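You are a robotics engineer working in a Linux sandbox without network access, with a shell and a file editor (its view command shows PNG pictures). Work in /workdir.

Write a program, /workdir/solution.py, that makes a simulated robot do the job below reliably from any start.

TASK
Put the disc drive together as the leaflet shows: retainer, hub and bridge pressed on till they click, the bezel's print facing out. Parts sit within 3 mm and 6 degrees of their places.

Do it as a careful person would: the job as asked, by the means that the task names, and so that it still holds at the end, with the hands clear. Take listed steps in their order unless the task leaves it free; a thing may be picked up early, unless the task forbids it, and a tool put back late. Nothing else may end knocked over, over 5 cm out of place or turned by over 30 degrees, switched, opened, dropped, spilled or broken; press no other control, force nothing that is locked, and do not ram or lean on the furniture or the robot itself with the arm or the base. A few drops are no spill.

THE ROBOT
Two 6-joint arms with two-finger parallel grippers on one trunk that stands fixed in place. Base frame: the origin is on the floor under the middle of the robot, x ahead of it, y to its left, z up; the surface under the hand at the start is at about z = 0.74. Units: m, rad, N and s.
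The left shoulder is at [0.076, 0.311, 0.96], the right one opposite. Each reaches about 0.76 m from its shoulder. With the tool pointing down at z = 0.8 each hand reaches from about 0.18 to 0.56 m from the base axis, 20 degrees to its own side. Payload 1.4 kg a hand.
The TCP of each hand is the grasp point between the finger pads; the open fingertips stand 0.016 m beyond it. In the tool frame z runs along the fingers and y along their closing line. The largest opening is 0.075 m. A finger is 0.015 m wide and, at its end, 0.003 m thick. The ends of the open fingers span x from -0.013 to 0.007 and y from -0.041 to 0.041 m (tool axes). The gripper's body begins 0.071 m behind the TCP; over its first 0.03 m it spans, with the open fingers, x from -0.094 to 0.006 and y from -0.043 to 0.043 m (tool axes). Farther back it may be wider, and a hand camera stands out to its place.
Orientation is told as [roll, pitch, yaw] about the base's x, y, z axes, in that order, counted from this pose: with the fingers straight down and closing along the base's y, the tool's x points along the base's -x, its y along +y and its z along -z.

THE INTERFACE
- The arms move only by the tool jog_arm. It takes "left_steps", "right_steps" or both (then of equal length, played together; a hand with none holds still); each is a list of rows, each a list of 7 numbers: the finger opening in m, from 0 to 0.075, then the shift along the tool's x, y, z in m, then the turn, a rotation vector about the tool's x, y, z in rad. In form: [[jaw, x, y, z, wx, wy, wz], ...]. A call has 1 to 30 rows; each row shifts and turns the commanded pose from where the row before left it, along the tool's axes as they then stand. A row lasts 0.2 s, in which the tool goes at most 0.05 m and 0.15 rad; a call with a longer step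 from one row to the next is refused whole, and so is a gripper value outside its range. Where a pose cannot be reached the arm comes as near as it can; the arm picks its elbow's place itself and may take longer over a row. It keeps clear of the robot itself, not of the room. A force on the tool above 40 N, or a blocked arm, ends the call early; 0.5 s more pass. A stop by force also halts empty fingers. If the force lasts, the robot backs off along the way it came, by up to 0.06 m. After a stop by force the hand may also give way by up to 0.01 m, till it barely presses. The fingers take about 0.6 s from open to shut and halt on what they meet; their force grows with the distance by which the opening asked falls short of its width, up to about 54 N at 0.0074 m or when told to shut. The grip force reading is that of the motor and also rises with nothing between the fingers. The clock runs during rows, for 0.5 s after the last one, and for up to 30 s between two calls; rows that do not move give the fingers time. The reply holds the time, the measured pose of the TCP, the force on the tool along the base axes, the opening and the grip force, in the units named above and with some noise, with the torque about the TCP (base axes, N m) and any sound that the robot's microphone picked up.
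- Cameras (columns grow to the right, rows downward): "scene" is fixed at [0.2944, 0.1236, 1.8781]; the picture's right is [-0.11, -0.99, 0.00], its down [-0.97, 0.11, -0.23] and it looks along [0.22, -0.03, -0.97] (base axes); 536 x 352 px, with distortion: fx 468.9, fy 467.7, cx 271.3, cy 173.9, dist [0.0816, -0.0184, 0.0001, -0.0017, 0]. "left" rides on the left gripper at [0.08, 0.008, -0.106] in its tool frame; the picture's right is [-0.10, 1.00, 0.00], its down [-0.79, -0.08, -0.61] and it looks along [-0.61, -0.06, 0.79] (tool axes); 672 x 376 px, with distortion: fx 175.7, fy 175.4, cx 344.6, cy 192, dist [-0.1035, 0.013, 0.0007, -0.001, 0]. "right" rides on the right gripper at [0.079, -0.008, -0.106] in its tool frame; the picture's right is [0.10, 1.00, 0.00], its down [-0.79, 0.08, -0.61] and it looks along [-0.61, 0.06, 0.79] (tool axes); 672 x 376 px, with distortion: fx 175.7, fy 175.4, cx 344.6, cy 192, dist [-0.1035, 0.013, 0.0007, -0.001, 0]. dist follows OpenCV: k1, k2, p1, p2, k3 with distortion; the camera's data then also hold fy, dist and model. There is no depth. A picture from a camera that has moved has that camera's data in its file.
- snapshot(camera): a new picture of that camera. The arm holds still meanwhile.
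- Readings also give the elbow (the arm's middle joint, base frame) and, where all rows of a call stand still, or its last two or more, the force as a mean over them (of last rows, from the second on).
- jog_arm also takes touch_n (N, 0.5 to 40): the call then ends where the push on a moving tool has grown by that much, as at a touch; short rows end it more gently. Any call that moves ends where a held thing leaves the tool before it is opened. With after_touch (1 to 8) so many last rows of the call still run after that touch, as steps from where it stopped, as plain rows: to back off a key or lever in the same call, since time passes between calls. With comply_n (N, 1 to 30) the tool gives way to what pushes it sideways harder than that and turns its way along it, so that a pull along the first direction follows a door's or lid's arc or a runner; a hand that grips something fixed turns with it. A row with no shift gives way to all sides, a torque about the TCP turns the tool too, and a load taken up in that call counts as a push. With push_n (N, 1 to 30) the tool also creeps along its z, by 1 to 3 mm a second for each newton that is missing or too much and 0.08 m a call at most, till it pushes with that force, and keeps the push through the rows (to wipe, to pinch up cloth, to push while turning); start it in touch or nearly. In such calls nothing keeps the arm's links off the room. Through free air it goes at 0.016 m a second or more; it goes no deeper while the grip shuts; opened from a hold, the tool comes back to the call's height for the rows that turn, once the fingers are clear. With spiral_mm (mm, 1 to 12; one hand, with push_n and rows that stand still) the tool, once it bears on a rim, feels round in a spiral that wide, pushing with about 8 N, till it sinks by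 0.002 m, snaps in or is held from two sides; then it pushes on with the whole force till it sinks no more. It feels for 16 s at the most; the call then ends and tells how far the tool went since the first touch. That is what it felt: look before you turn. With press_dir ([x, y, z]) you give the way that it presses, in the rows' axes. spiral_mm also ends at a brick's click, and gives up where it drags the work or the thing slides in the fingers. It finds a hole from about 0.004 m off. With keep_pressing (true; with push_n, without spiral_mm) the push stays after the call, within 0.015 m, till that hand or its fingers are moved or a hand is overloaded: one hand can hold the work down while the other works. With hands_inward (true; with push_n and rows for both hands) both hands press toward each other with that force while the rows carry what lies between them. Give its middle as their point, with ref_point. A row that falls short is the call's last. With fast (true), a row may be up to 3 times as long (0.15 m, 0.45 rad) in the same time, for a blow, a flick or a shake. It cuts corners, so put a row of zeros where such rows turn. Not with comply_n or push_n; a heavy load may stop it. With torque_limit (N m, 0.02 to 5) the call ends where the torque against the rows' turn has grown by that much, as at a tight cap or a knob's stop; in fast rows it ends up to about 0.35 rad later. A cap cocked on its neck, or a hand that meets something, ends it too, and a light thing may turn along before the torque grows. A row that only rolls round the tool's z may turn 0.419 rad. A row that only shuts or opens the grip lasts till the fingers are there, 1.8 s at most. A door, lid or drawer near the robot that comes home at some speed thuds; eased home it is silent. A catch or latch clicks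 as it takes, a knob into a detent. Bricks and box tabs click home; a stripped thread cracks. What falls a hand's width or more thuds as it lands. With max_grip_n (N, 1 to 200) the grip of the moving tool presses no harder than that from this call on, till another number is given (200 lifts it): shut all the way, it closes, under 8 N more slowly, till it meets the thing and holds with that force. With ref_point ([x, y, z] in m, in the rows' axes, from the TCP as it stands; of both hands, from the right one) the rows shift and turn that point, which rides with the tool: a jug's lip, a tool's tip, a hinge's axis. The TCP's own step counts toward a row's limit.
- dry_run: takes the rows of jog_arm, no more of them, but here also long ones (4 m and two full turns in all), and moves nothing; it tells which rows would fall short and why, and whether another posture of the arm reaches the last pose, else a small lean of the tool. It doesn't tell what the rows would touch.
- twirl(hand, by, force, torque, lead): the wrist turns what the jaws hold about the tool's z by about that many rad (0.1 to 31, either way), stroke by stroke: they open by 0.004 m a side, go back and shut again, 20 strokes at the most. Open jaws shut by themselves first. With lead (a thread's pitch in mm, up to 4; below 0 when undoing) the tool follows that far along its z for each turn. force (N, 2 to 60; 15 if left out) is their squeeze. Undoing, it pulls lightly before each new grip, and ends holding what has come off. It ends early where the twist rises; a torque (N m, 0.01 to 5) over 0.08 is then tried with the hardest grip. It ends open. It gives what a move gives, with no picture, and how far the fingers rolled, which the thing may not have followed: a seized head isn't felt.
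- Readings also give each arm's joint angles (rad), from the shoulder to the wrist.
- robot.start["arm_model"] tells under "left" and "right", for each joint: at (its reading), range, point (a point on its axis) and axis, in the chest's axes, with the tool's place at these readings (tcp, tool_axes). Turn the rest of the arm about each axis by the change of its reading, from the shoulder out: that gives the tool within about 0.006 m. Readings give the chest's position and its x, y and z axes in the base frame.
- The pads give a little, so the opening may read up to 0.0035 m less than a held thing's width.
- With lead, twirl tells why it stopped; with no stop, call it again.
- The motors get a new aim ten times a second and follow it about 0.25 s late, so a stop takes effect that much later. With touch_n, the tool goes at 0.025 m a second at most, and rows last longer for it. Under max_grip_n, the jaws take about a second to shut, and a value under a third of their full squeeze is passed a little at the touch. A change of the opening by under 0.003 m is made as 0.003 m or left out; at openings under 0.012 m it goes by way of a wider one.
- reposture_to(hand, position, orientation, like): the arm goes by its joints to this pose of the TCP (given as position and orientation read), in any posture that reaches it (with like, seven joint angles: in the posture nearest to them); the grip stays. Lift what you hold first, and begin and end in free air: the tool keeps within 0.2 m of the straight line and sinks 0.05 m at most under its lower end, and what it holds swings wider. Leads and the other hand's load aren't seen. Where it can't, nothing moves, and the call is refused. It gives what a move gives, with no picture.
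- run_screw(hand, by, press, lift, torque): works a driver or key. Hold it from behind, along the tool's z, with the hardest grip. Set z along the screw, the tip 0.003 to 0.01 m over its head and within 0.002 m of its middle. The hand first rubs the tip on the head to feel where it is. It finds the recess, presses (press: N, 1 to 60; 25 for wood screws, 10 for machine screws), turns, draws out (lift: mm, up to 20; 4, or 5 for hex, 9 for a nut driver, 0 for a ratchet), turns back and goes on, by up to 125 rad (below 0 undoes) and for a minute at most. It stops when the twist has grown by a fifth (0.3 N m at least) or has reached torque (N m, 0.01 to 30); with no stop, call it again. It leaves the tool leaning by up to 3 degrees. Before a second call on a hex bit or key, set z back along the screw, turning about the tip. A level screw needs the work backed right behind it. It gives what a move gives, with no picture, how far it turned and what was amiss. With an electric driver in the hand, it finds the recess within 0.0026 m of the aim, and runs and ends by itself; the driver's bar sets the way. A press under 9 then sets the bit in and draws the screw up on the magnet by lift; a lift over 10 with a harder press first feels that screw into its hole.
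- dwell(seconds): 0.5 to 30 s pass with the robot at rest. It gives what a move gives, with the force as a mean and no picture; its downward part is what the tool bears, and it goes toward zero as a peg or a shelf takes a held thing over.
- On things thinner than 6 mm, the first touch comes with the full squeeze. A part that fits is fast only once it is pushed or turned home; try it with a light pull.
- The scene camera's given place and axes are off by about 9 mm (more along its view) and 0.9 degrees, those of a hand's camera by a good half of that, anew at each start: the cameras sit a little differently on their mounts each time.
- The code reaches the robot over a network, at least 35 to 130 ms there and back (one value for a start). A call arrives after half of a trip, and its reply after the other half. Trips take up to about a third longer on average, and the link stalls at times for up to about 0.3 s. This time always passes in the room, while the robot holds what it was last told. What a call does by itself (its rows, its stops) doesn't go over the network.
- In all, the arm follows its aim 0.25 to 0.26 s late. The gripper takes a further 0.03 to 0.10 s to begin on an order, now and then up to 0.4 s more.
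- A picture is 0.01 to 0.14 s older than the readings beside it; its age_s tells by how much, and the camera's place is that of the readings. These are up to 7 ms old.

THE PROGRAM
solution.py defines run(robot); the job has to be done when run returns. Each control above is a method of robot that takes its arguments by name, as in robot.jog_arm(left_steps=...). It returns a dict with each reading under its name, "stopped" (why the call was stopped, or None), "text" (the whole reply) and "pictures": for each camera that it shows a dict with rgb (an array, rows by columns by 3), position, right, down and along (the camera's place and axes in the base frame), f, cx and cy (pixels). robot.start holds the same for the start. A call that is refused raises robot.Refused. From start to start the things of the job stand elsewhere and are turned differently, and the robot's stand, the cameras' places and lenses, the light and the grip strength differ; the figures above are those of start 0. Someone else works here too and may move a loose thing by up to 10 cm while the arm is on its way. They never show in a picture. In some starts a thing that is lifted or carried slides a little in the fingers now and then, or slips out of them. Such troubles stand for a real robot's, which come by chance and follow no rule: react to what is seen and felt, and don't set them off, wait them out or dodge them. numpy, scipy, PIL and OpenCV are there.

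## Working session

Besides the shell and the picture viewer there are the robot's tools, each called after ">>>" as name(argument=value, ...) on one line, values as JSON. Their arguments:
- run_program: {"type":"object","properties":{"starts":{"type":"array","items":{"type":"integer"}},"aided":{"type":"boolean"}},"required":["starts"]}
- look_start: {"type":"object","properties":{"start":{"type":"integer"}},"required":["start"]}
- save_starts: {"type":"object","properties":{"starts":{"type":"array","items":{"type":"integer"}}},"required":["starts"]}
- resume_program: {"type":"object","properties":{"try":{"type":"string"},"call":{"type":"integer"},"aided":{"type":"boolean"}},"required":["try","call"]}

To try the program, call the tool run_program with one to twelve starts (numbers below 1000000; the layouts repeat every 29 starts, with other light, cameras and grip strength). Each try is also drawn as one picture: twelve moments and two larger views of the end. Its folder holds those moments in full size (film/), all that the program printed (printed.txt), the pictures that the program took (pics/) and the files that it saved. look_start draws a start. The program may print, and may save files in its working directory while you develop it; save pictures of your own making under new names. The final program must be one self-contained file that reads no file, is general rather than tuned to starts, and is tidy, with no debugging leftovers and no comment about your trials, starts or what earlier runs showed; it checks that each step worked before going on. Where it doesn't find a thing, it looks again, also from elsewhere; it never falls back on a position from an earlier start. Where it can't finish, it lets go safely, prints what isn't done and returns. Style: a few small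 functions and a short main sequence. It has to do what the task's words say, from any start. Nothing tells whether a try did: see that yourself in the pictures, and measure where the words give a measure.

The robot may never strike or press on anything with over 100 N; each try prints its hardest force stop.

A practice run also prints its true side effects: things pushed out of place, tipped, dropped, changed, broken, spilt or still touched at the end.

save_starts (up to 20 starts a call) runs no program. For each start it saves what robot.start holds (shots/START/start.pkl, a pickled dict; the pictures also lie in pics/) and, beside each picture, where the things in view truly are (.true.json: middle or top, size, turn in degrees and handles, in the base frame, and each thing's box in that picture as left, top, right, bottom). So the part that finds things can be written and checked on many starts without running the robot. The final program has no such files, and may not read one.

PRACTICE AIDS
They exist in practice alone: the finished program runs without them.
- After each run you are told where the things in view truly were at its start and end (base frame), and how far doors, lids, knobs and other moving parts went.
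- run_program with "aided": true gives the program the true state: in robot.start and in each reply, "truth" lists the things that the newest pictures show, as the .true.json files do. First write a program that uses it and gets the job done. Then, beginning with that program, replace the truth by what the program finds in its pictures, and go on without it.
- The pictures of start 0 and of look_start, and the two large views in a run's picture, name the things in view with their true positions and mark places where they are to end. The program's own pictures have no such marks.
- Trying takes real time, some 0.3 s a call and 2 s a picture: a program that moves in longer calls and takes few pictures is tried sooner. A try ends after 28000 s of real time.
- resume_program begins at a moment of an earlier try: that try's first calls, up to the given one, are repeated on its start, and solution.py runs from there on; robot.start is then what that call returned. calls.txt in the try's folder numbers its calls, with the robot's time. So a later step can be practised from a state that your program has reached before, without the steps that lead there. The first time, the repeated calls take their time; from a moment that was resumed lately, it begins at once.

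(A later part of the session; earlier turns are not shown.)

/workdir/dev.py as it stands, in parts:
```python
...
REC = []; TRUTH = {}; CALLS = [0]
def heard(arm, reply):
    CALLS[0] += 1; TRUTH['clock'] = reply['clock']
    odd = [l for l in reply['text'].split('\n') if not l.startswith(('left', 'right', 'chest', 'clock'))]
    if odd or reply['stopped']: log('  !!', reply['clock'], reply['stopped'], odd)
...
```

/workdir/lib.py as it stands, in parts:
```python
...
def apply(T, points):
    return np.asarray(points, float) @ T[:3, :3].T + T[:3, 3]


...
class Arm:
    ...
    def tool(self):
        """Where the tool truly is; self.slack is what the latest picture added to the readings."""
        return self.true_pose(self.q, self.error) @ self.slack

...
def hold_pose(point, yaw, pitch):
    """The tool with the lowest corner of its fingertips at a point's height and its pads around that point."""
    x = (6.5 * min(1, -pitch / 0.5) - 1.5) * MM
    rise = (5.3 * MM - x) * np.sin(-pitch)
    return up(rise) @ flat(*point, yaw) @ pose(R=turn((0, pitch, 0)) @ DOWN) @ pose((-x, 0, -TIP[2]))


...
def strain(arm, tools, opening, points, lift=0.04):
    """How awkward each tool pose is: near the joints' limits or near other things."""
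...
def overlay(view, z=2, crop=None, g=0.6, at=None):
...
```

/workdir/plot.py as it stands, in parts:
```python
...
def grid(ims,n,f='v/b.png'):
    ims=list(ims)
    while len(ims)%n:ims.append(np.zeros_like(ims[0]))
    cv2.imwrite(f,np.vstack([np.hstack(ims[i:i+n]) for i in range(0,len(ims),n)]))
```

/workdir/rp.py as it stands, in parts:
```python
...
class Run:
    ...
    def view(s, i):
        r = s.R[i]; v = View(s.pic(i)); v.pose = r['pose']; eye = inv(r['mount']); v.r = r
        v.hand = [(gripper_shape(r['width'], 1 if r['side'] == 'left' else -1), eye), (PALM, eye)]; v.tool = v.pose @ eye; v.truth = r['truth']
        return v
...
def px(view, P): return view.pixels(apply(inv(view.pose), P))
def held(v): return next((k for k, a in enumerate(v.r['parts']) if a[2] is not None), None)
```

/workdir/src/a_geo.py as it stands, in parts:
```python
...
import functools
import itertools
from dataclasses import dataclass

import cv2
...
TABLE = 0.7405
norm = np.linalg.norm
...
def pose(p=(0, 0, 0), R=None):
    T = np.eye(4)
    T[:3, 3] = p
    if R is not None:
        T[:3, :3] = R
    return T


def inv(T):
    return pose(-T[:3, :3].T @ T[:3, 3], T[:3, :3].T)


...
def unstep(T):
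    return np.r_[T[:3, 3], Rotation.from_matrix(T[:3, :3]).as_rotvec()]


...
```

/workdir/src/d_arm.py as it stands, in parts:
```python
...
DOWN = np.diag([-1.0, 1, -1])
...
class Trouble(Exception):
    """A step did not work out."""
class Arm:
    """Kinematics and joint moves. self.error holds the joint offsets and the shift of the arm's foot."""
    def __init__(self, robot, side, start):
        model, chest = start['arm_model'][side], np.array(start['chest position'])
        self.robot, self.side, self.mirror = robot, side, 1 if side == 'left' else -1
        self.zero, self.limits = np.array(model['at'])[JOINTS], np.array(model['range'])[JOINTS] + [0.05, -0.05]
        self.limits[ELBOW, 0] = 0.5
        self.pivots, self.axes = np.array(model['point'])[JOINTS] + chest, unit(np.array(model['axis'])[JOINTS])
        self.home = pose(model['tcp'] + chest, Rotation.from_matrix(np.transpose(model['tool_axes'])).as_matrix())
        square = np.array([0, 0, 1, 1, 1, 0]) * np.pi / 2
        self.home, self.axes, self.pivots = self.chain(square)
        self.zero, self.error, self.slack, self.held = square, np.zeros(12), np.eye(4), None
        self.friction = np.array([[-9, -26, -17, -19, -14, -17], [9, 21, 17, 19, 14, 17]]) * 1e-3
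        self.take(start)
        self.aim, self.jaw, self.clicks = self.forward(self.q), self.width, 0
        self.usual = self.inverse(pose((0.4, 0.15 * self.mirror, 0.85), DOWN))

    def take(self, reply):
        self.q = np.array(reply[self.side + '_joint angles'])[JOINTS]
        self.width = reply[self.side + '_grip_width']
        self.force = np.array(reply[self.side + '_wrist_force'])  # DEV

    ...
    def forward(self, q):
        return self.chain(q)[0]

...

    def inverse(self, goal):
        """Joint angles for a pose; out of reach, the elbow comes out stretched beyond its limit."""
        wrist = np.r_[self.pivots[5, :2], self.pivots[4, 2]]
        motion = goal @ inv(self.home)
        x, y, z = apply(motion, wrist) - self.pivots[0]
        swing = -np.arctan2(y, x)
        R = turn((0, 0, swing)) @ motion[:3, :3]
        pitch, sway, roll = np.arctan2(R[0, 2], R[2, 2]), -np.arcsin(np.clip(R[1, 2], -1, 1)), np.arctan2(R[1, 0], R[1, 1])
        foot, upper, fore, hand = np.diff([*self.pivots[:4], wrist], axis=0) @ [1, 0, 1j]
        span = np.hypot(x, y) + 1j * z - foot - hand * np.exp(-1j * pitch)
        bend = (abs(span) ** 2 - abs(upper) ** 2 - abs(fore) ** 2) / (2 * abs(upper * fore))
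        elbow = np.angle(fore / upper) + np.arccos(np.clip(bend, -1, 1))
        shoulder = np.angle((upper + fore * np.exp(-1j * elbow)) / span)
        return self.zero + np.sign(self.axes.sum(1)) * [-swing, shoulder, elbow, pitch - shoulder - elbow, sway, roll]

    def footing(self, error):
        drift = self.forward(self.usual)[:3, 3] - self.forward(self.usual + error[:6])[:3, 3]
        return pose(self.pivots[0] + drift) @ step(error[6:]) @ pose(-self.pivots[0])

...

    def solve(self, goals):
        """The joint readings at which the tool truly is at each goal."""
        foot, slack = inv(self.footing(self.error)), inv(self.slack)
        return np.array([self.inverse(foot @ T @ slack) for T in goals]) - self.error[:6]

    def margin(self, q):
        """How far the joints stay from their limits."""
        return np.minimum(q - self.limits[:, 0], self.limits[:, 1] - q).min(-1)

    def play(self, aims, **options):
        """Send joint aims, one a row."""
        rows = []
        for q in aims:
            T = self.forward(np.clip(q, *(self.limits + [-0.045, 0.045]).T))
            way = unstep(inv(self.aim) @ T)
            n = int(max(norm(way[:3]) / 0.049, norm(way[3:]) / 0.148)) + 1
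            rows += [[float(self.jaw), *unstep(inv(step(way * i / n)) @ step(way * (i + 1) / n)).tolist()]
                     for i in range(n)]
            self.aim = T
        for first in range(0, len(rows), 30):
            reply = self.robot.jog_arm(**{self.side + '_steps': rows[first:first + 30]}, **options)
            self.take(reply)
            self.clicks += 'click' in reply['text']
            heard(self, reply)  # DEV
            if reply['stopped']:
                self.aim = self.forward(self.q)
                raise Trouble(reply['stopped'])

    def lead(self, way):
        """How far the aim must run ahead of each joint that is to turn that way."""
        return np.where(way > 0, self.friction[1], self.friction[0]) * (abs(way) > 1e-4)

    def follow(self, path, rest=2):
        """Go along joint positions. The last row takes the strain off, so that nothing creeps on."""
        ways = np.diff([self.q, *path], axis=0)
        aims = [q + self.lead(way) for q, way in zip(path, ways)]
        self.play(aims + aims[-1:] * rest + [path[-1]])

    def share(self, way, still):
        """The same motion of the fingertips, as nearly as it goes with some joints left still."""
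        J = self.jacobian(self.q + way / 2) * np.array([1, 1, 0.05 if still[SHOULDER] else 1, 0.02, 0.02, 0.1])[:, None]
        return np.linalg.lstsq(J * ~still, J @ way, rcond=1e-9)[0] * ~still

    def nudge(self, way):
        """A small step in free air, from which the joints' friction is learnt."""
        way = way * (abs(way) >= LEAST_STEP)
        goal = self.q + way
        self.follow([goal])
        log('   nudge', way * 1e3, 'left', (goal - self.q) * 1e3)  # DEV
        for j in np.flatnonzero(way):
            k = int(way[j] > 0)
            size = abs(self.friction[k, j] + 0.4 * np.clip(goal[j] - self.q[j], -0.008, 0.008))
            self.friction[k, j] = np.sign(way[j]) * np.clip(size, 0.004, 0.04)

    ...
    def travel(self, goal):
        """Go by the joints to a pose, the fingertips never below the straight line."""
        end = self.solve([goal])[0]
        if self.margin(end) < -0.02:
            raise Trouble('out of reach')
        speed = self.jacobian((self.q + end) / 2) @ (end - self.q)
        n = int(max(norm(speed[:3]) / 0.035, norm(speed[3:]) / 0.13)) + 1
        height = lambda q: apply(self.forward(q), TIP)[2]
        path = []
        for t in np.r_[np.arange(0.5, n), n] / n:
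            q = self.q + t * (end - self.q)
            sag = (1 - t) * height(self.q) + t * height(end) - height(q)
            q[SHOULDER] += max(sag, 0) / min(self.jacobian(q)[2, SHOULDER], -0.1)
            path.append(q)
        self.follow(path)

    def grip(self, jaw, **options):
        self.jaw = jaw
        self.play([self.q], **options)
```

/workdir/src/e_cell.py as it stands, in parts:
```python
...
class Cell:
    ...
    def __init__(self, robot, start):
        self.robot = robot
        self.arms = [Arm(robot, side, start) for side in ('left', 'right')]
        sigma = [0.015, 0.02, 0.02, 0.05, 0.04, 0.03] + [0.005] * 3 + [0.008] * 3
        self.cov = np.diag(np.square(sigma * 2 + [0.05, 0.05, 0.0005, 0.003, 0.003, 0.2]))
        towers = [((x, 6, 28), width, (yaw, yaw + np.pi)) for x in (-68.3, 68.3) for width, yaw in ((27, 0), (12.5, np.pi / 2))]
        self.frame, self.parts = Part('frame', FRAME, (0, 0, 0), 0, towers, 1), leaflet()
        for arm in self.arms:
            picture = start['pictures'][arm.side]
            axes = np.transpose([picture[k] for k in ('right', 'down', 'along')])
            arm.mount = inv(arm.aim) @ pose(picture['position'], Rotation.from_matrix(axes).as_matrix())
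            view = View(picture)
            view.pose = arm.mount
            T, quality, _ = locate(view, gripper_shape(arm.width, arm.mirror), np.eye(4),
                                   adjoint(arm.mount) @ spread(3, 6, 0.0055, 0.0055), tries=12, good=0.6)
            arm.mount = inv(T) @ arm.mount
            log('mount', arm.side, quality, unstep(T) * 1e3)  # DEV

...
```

>>> run_program(starts=[26], aided=true)

```text
start 26: the program ran to its end; ended at 150 s after 86 calls; force stops 0; side effects: none; picture: runs/013_start26/film.png
truly, at the start (base frame, m): drive frame middle [0.458, -0.052, 0.768], turned -90.0 degrees; orange damper middle [0.261, 0.155, 0.745], turned 38.0 degrees; blue damper middle [0.31, 0.218, 0.745], turned 79.0 degrees; blue damper middle [0.308, 0.037, 0.745], turned 160.0 degrees; white gear middle [0.459, -0.259, 0.748], turned 45.0 degrees; yellow gear middle [0.533, -0.204, 0.748], turned -100.0 degrees; grey gear middle [0.395, -0.345, 0.748], turned -138.0 degrees; laser deck middle [0.558, 0.135, 0.752], turned -100.0 degrees; white disc clamp middle [0.371, -0.171, 0.748], turned 92.0 degrees; front bezel middle [0.682, -0.308, 0.755], turned -127.0 degrees; red gear retainer middle [0.379, -0.23, 0.745], turned -29.0 degrees; black spindle hub middle [0.275, -0.011, 0.746], turned 99.0 degrees; clamp bridge middle [0.643, -0.082, 0.745], turned 67.0 degrees; small red valve middle [0.454, -0.431, 0.784], turned -82.0 degrees; small red valve middle [0.518, -0.431, 0.784], turned -102.0 degrees; blue can capacitor middle [0.582, -0.431, 0.79], turned -84.0 degrees
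truly, at the end (base frame, m): drive frame middle [0.458, -0.052, 0.768], turned -90.0 degrees; orange damper middle [0.261, 0.155, 0.745], turned 38.0 degrees; blue damper middle [0.31, 0.218, 0.745], turned 79.0 degrees; blue damper middle [0.308, 0.037, 0.745], turned 160.0 degrees; white gear middle [0.459, -0.259, 0.748], turned 45.0 degrees; yellow gear middle [0.533, -0.204, 0.748], turned -100.0 degrees; grey gear middle [0.395, -0.345, 0.748], turned -138.0 degrees; laser deck middle [0.558, 0.135, 0.752], turned -100.0 degrees; white disc clamp middle [0.371, -0.171, 0.748], turned 92.0 degrees; front bezel middle [0.682, -0.308, 0.755], turned -127.0 degrees; red gear retainer middle [0.379, -0.23, 0.745], turned -29.0 degrees; black spindle hub middle [0.275, -0.011, 0.746], turned 99.0 degrees; clamp bridge middle [0.643, -0.082, 0.745], turned 67.0 degrees; small red valve middle [0.454, -0.431, 0.784], turned -82.0 degrees; small red valve middle [0.518, -0.431, 0.784], turned -102.0 degrees; blue can capacitor middle [0.582, -0.431, 0.79], turned -84.0 degrees
```

```bash
cd /workdir && cat > an.py <<'E'
from rp import *
for t,q,f in pickle.load(open('runs/013_start26/o.pkl','rb')):print(t,(q*1e3).round(0),(f*1e3).round(0))
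E
python3 an.py
```

```text
zero [ 0.  0. -2.  0.  0.  0.] [ 0.  1. -0. -6.  1. -2.]
zero [ 0.  0. -2.  0.  0.  0.] [ 3.  2.  3. 18. -9. -1.]
zero [ 0.  0. -2.  0.  0.  0.] [ 3.  3.  5. 24. -9. -2.]
zero [ 0.  0. -2.  0.  0.  0.] [ -2.   2.  -0. -11.  11.  -4.]
zero [ 0.  0. -2.  0.  0.  0.] [-1.  6.  3. -3.  3. -3.]
zero [ 0.  0. -2.  0.  0.  0.] [ 1.  2.  4. 17. -2. -2.]
zero [ 0.  0. -2.  0.  0.  0.] [-1.  4.  5.  9.  4. -2.]
zero [ 0.  0. -2.  0.  0.  0.] [ 1.  5.  6. 20. -0. -4.]
zero [ 0.  0. -2.  0.  0.  0.] [-1.  2.  1.  0.  4.  0.]
zero [ 0.  0. -2.  0.  0.  0.] [-1.  3.  2. -6.  1.  1.]
zero [ 0.  0. -2.  0.  0.  0.] [  2.   1.   4.  32. -12.  -2.]
zero [ 0.  0. -2.  0.  0.  0.] [  5.  -1.  -2. -11. -15.   2.]
zero [ 0.  0. -2.  0.  0.  0.] [ 1.  3.  5. 26. -3. -2.]
zero [ 0.  0. -2.  0.  0.  0.] [-0.  0.  2. 17.  6. -2.]
tiny [ 0.  0. -2.  0.  0.  0.] [-0. -1. -0. -1. -1. -0.]
tiny [ 0.  0. -2.  0.  0.  0.] [-2. -2. -0.  3.  8. -4.]
tiny [ 0.  0. -2.  0.  0.  0.] [ 1. -0.  0.  3. -4.  0.]
tiny [ 0.  0. -2.  0.  0.  0.] [  4.   3.   4.  16. -10.   0.]
tiny [ 0.  0. -2.  0.  0.  0.] [-2.  2.  1.  0.  8. -3.]
tiny [ 0.  0. -2.  0.  0.  0.] [ -5.  -1.  -2. -17.  14.  -1.]
tiny [ 0.  0. -2.  0.  0.  0.] [ 0.  3.  3.  6. -2. -2.]
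tiny [ 0.  0. -2.  0.  0.  0.] [ -0.   1.  -3. -32.   2.  -0.]
tiny [ 0.  0. -2.  0.  0.  0.] [  3.   3.  -1. -20. -12.   5.]
tiny [ 0.  0. -2.  0.  0.  0.] [-3.  3.  2.  4. 11. -3.]
tiny [ 0.  0. -2.  0.  0.  0.] [ 2.  2.  1. -3. -7.  0.]
tiny [ 0.  0. -2.  0.  0.  0.] [ 0.  4.  2. -2.  0. -1.]
tiny [ 0.  0. -2.  0.  0.  0.] [ 0. -6. -4. -3. -1.  2.]
tiny [ 0.  0. -2.  0.  0.  0.] [ 0. -0. -1. -7. -2.  0.]
1mm [ 0.  0. -2.  0.  0.  0.] [  1.  -0.  -3. -23.  -1.  -1.]
1mm [ 0.  0. -2.  0.  0.  0.] [-3. -1.  2. 15. 14. -4.]
1mm [ 0.  0. -2. -2.  0.  0.] [  0.   1.  -4. -34.  -1.   5.]
1mm [ 0.  0. -2.  0.  0.  0.] [-1.  9.  7. 12. 11. -3.]
1mm [ 0.  0. -2. -2.  0.  0.] [ -0.  -3. -10. -59.  -7.   9.]
1mm [ 0.  0. -2. -2.  0.  0.] [ -1.  -1.  -6. -40.   2.   2.]
1mm [ 0.  0. -2.  0.  0.  0.] [ 1. -2.  0. 11. -7. -1.]
1mm [ 1.  0. -2.  0.  0.  0.] [-3.  1.  3. 13.  8. -6.]
1mm [ 0.  0. -2.  0.  0.  0.] [-6. -1.  1.  9. 19. -4.]
1mm [ 0.  0. -2.  0.  0.  0.] [ 1.  3.  5. 25. -1. -0.]
1mm [ 0.  0. -2.  0.  0.  0.] [-0.  6.  5. 13.  2.  0.]
1mm [ 1.  0. -2. -2.  0.  0.] [  2.  -1.  -2. -11.  -9.   1.]
1mm [ 0.  0. -2. -2.  0.  0.] [ -7.  -4. -10. -60.  23.   3.]
1mm [ 0.  0. -2.  0.  0.  0.] [ 4.  7.  9. 33. -9. -1.]
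roll [ 0.  0. -2.  0.  0.  0.] [ 2.  4.  2. -6. -3.  3.]
roll [ 0.  0. -2.  0.  0.  0.] [ 1.  3.  3. 13. -2.  0.]
roll [ 0.  0. -2.  0.  0.  0.] [ -3.   1.   4.  30.  13. -10.]
roll [ 1.  0. -2.  0.  0.  0.] [ 1. -1.  0.  8. -3. -3.]
roll [ 0.  0. -2.  0.  0.  0.] [ -0.   8.  15.  79.   6. -14.]
roll [ 0.  0. -2.  0.  0.  0.] [-3.  1.  2.  6. 13. -6.]
roll [ 0.  0. -2.  0.  0.  0.] [ 3.  2.  1. -1. -6. -3.]
roll [ 0.  0. -2.  0.  0.  0.] [-2.  1.  0. -1.  7. -0.]
roll [ 0.  0. -2. -2.  0.  0.] [-1.  1.  1.  2.  4.  0.]
roll [ 0.  0. -2. -2.  0.  0.] [-1.  1.  3. 17.  3. -4.]
roll [ 0.  0. -2.  0.  0.  0.] [ 2.  3.  5. 22. -4. -5.]
roll [ 0.  0. -2.  0.  0.  0.] [-4.  0.  3. 21.  9. -6.]
roll [ 0.  0. -2.  0.  0.  0.] [  2.  -3.  -0.  12. -12.  -1.]
roll [ 0.  0. -2.  0.  0.  0.] [ 0. -3. -2.  2. -3. -3.]
j4 [ 0.  0. -2.  0.  0.  0.] [ -1.   0.  -3. -23.   2.   3.]
j4 [ 1.  0. -3.  0.  0.  0.] [ 0.  7.  5.  3.  5. -6.]
j4 [ 0.  0. -3.  0.  0.  0.] [ 3.  5.  3. -8. -3.  3.]
j4 [ 0.  0. -3.  0.  0.  0.] [-5.  4.  3.  1. 16.  0.]
j4 [ 0.  0. -2. -2.  0.  0.] [ -2.  -9.  -8. -18.  -0.  -1.]
j4 [ 1.  0. -2. -2.  0.  1.] [ -0.  -3.  -9. -56.  -3.   6.]
j4 [ 1.  0. -2.  0.  0.  0.] [  1.  -1.  -3. -18.  -7.   2.]
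j4 [ 1.  0. -2.  0.  0.  0.] [ 3.  1.  0. -1. -5. -3.]
j4 [ 1.  0. -2. -2.  0.  0.] [ -1.  -3.  -9. -57.  -3.  11.]
j4 [ 1.  0. -2. -2.  0.  1.] [-1. -3. -2.  3.  4. -8.]
j4 [ 1.  0. -2. -2.  0.  0.] [ -0.  -2. -11. -80.  -2.  13.]
j4 [ 1.  0. -2. -2.  0.  0.] [  0.  -5.  -5. -10.  -4.   3.]
j4 [ 0.  0. -2. -2.  0.  0.] [-1. -5. -2.  5.  2. -5.]
j4 [ 1.  0. -2. -2.  0.  1.] [-3. -1.  3. 27. 10. -5.]
ref [ 1.  0. -2.  0.  0.  0.] [ -1.   2.  -1. -21.   4.   3.]
ref [ 1.  0. -2. -2.  0.  0.] [-0. -2. -2.  3. -4.  1.]
ref [ 0.  0. -2. -2.  0.  0.] [  3.   4.  12.  70. -10.  -5.]
ref [ 0.  0. -2. -2.  0.  0.] [ 0.  2.  1. -7. -4.  4.]
ref [ 0.  0. -2. -2.  0.  0.] [-1.  0. -1. -2.  7. -2.]
ref [ 1.  0. -2.  0.  0.  1.] [-3.  4.  4. 10. 10. -7.]
ref [ 1.  0. -2.  0.  0.  0.] [  2.  -3.  -8. -50. -10.   3.]
ref [ 1.  0. -2.  0.  0.  0.] [ -1.   4.   1. -16.   6.  -1.]
ref [ 0.  0. -2.  0.  0.  0.] [-4.  1.  5. 37. 13. -8.]
ref [ 0.  0. -2.  0.  0.  0.] [ 1.  7. 12. 57.  5. -3.]
ref [ 0.  0. -2.  0.  0.  0.] [-0. -3. -2.  0. -4.  1.]
ref [ 0.  0. -2.  0.  0.  0.] [  1.  -4.  -4. -12.  -5.   5.]
ref [ 0.  0. -2. -2.  0.  0.] [ 2.  3.  2. -4. -5.  5.]
ref [ 0.  0. -2.  0.  0.  0.] [-1.  1. -1. -9.  4.  0.]
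```

```bash
cd /workdir
cat > an.py <<'E'
from rp import *
r=Run('011_start26')
ims=[]
for i,k in ((175,7),(166,7),(120,6),(99,5),(66,3),(188,8)):
    v=r.view(i);T=v.r['parts'][k][0] if held(v)!=k else v.tool@v.r['parts'][k][2]
    at=px(v,apply(T,(0,0,.005)));ims.append(overlay(v,8,(500,440),at=at,g=.7))
grid(ims,3)
E
python3 an.py
```

```text
(no output)
```

View /workdir/v/b.png

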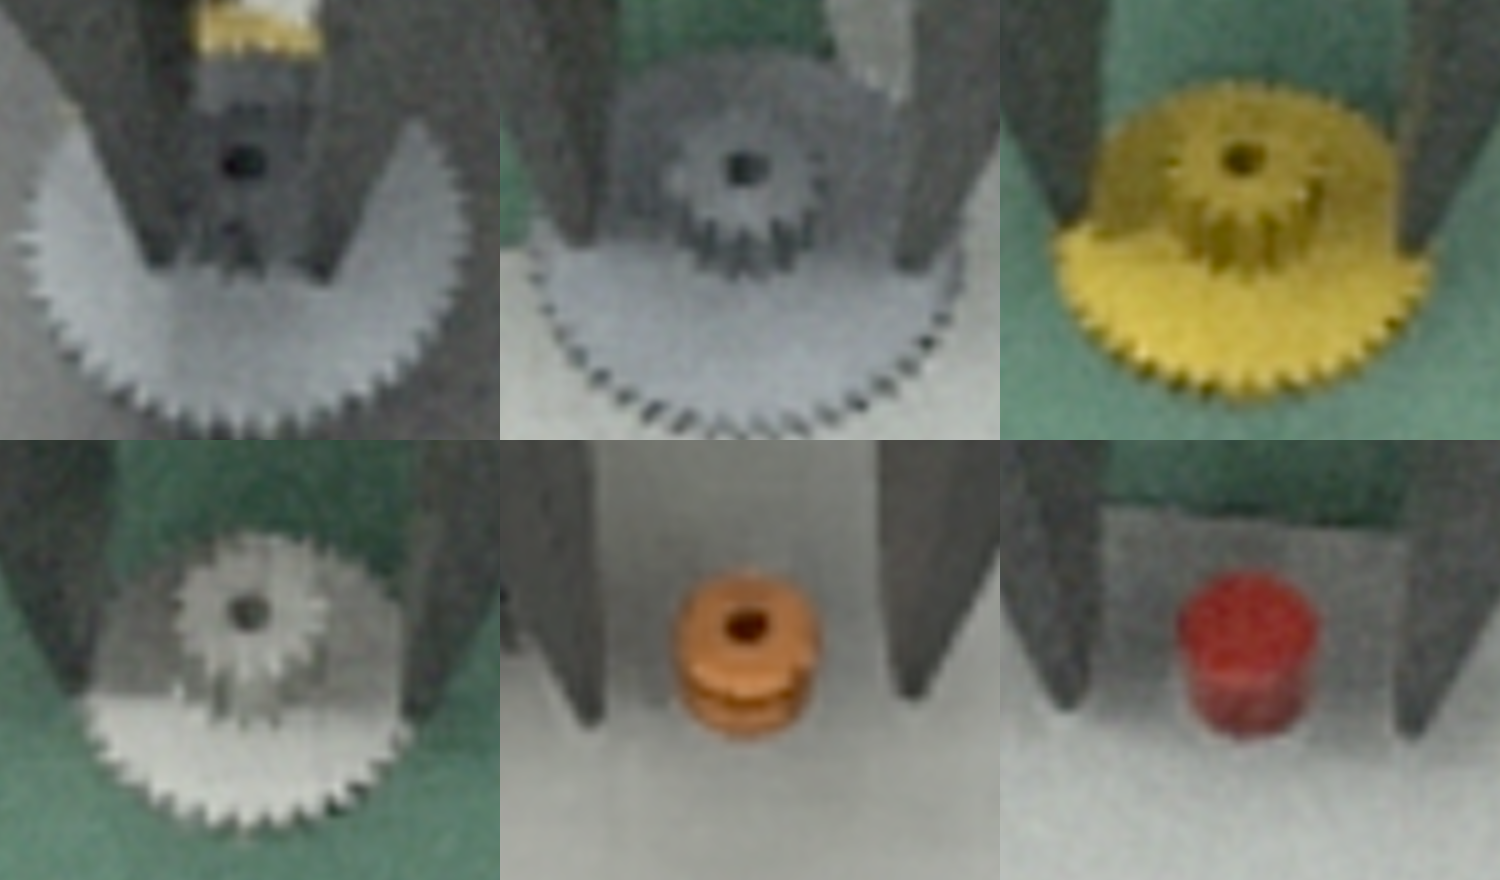

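```bash
cd /workdir && python3 - <<'E'
import re
s=open('src/d_arm.py').read()
a=s.index('    def inverse(self, goal):');b=s.index('    def footing')
s=s[:a]+'''    def inverse(self, goals):
        """Joint angles for one pose or many; out of reach, the elbow comes out stretched beyond its limit."""
        wrist = np.r_[self.pivots[5, :2], self.pivots[4, 2]]
        motion = goals @ inv(self.home)
        x, y, z = (motion[..., :3, :] @ np.r_[wrist, 1] - self.pivots[0]).T
        swing = np.arctan2(y, x)
        level = (motion[..., 0, :3] + 1j * motion[..., 1, :3]).T * np.exp(-1j * swing)
        pitch, sway = np.arctan2(level[2].real, motion[..., 2, 2]), -np.arcsin(np.clip(level[2].imag, -1, 1))
        foot, upper, fore, hand = np.diff([*self.pivots[:4], wrist], axis=0) @ [1, 0, 1j]
        span = np.hypot(x, y) + 1j * z - foot - hand * np.exp(-1j * pitch)
        bend = (abs(span) ** 2 - abs(upper) ** 2 - abs(fore) ** 2) / (2 * abs(upper * fore))
        elbow = np.angle(fore / upper) + np.arccos(np.clip(bend, -1, 1))
        shoulder = np.angle((upper + fore * np.exp(-1j * elbow)) / span)
        turns = [swing, shoulder, elbow, pitch - shoulder - elbow, sway, np.arctan2(level[0].imag, level[1].imag)]
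        return self.zero + np.sign(self.axes.sum(1)) * np.transpose(turns)

'''+s[b:]
a=s.index('    def solve(self');b=s.index('    def share')
s=s[:a]+'''    def solve(self, goals):
        """The joint readings at which the tool truly is at a pose, or at each of many."""
        return self.inverse(inv(self.footing(self.error)) @ goals @ inv(self.slack)) - self.error[:6]

    def margin(self, q):
        """How far the joints stay from their limits."""
        return np.minimum(q - self.limits[:, 0], self.limits[:, 1] - q).min(-1)

    def rows(self, aims):
        poses = [self.forward(q) for q in (self.aim, *aims)]
        return {self.side + '_steps': [[float(self.jaw), *unstep(inv(A) @ B).tolist()] for A, B in zip(poses, poses[1:])]}

    def allows(self, aims):
        """Whether the robot's own body leaves room for these joint aims."""
        return 'fall short' not in self.robot.dry_run(**self.rows(aims))['text']

    def play(self, aims, **options):
        """Send joint aims, one a row."""
        path = [self.aim]
        for q in np.clip(aims, *(self.limits + [-0.045, 0.045]).T):
            way = unstep(inv(self.forward(path[-1])) @ self.forward(q))
            path += list(np.linspace(path[-1], q, int(max(norm(way[:3]) / 0.046, norm(way[3:]) / 0.142)) + 2)[1:])
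        for first in range(1, len(path), 30):
            part = path[first:first + 30]
            if not self.allows(part):
                raise Trouble('the arm would meet the robot')
            reply = self.robot.jog_arm(**self.rows(part), **options)
            self.read(reply)
            self.aim = self.q if reply['stopped'] else part[-1]
            self.clicks += len(re.findall('snap|click', reply['text']))
            heard(self, reply, part)  # DEV
            if reply['stopped']:
                raise Trouble(reply['stopped'])

    def lead(self, way):
        """How far the aim must run ahead of each joint that is to turn that way."""
        return np.where(way > 0, self.friction[1], self.friction[0])

    def follow(self, path, rest=2):
        """Go along joint positions. The last row takes the strain off, so that nothing creeps on."""
        ways = np.diff([self.q, *path], axis=0)
        aims = [q + self.lead(way) for q, way in zip(path, ways)]
        aims += aims[-1:] * rest + [path[-1] + self.friction.mean(0)]
        self.play(np.where(abs(ways).max(0) > 1e-6, aims, self.ease()))

    def ease(self):
        """The present aim, less any strain."""
        slack = self.q + self.friction.mean(0)
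        return np.where(abs(self.aim - slack) < 0.008, self.aim, slack)

'''+s[b:]
s=s.replace("def take(self, reply)","def read(self, reply)").replace("self.take(start)","self.read(start)")
s=s.replace("self.aim, self.jaw, self.clicks = self.forward(self.q), self.width, 0","self.aim, self.jaw, self.clicks = self.q, self.width, 0")
s=s.replace("[9, 21, 17, 19, 14, 17]","[10, 23, 16, 18, 14, 17]").replace("[-9, -26, -17, -19, -14, -17]","[-10, -30, -18, -20, -14, -17]")
s=s.replace("0.4 * np.clip(goal[j] - self.q[j], -0.008, 0.008)","0.3 * np.clip(goal[j] - self.q[j], -0.012, 0.012)").replace("np.clip(size, 0.004, 0.04)","np.clip(size, 0.002, 0.05)")
s=s.replace("end = self.solve([goal])[0]","end = self.solve(goal)").replace("self.play([self.q], **options)","self.play([self.ease()], **options)")
open('src/d_arm.py','w').write(s)
s=open('src/a_geo.py').read().replace("import itertools\n","import itertools\nimport re\n");open('src/a_geo.py','w').write(s)
s=open('src/e_cell.py').read().replace("inv(arm.aim)","inv(arm.forward(arm.q))");open('src/e_cell.py','w').write(s)
s=open('dev.py').read().replace("def heard(arm, reply):\n","PLAYS = []\ndef heard(arm, reply, aims):\n    PLAYS.append((arm.side, np.array(aims), arm.q, arm.force, arm.width, len(REC))); CALLS[0] += 1\n");open('dev.py','w').write(s)
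E
./build.sh exp/e3.py; cat > an.py <<'E'
from rp import *
for s in (0,15,26,3):
  st=pickle.load(open(f'shots/{s}/start.pkl','rb'))
  for side in ('left','right'):
    a=Arm(None,side,st);r,p,y=st[side+'_orientation'];T=pose(st[side+'_position'],Rotation.from_euler('xyz',[r,p,y]).as_matrix()@DOWN)
    print(unstep(inv(a.forward(a.q))@T)*1e3,(a.inverse(T)-a.q)*1e3, st[side+'_orientation'], (a.inverse(pose(T[:3,3],DOWN))-a.q)*1e3,st[side+'_wrist_force'])
q=np.array([.3,.8,1.2,.8,1.5,0])+np.random.uniform(-.5,.5,(3,6));print((a.inverse(np.array([a.forward(x) for x in q]))-q)*1e3)
for pitch in np.arange(0,-1.01,-.1):
    R=np.arange(.3,.8,.002);q=a.inverse(np.array([hold_pose((a.pivots[0,0]+r,a.pivots[0,1],TABLE),0,pitch) for r in R]))
    print(round(pitch,1),[round(R[(q[:,2]>e)&(q[:,3]<1.48)].max(),3) for e in (1.4,1.2,1,.8,.6,.5,.4,.3)])
E
python3 an.py
```

```text
[-0.14  0.36 -0.48  0.24 -0.61  0.  ] [-0.93  0.91 -3.31  2.02 -0.6  -0.93] [0.01, -0.01, 0.012] [ -0.93  13.47 -19.56  19.6   -3.23 -12.97] [0.4, -0.1, -0.6]
[-0.24  0.28  0.04 -0.48 -1.26  0.02] [ 0.72 -0.54  0.54 -0.76 -1.12  0.74] [0.005, 0.019, -0.012] [ -1.26 -18.66  16.8  -17.55  -7.3  -13.36] [-0.5, 0.5, -0.3]
[-0.06  0.21 -0.01  0.71  0.2   0.04] [-1.17  0.06 -0.1   0.02 -0.7  -1.21] [0.017, 0.021, -0.011] [ -8.78 -22.88  23.01 -24.56 -12.28   2.21] [-0.1, 0.5, 0.0]
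[ 0.22  0.19  0.33  0.07  1.03 -1.84] [ 0.82  0.75  0.47 -0.31 -0.46 -1.01] [-0.002, -0.002, 0.014] [-1.92  0.05  1.75 -0.26 -3.22 10.25] [-0.2, 0.7, -0.5]
[-0.2  -0.23  0.07  1.03 -0.78 -1.12] [-0.06 -0.11  0.28 -1.38 -0.48  1.06] [-0.004, -0.002, -0.011] [-0.13  2.53 -2.98  3.08  1.8  11.99] [-1.4, 0.4, 0.6]
[-0.28 -0.13  0.07 -1.35 -1.08  1.07] [-1.14 -0.39  0.61 -1.59 -1.07 -0.06] [0.016, -0.002, 0.01] [ 5.05  4.83 -5.59  5.51 13.84 16.11] [0.7, -0.2, -0.1]
[ 0.02 -0.27  0.19 -0.32 -0.12 -0.94] [ 0.63  0.51  0.02 -0.46  0.3   1.57] [-0.016, 0.0, -0.012] [ 5.65  7.55 -9.51 10.63 13.8  18.54] [-0.1, -0.7, 0.2]
[ 0.1   0.04 -0.37  0.54 -0.76 -0.01] [ 0.6  -0.65 -0.85  1.07  0.86  0.6 ] [0.012, 0.005, 0.01] [ 6.23 -0.53 -1.92  2.96 13.83 16.19] [0.2, 0.1, -0.1]
[[-0.08  0.01 -0.    0.    0.03 -0.06]
 [-0.08  0.   -0.    0.    0.04 -0.07]
 [-0.07 -0.03  0.03 -0.02 -0.06 -0.09]]
0.0 [np.float64(0.406), np.float64(0.432), np.float64(0.454), np.float64(0.472), np.float64(0.484), np.float64(0.488), np.float64(0.49), np.float64(0.492)]
-0.1 [np.float64(0.43), np.float64(0.458), np.float64(0.478), np.float64(0.496), np.float64(0.508), np.float64(0.512), np.float64(0.514), np.float64(0.516)]
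-0.2 [np.float64(0.456), np.float64(0.482), np.float64(0.504), np.float64(0.52), np.float64(0.532), np.float64(0.536), np.float64(0.538), np.float64(0.54)]
-0.3 [np.float64(0.48), np.float64(0.506), np.float64(0.528), np.float64(0.544), np.float64(0.556), np.float64(0.56), np.float64(0.564), np.float64(0.564)]
-0.4 [np.float64(0.506), np.float64(0.532), np.float64(0.552), np.float64(0.57), np.float64(0.582), np.float64(0.586), np.float64(0.588), np.float64(0.59)]
-0.5 [np.float64(0.53), np.float64(0.556), np.float64(0.578), np.float64(0.594), np.float64(0.606), np.float64(0.61), np.float64(0.612), np.float64(0.614)]
-0.6 [np.float64(0.554), np.float64(0.58), np.float64(0.602), np.float64(0.618), np.float64(0.63), np.float64(0.634), np.float64(0.638), np.float64(0.638)]
-0.7 [np.float64(0.578), np.float64(0.604), np.float64(0.626), np.float64(0.642), np.float64(0.654), np.float64(0.658), np.float64(0.66), np.float64(0.662)]
-0.8 [np.float64(0.6), np.float64(0.626), np.float64(0.648), np.float64(0.664), np.float64(0.676), np.float64(0.68), np.float64(0.682), np.float64(0.684)]
-0.9 [np.float64(0.62), np.float64(0.646), np.float64(0.668), np.float64(0.684), np.float64(0.696), np.float64(0.7), np.float64(0.704), np.float64(0.704)]
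-1.0 [np.float64(0.638), np.float64(0.664), np.float64(0.686), np.float64(0.702), np.float64(0.714), np.float64(0.718), np.float64(0.72), np.float64(0.722)]
```

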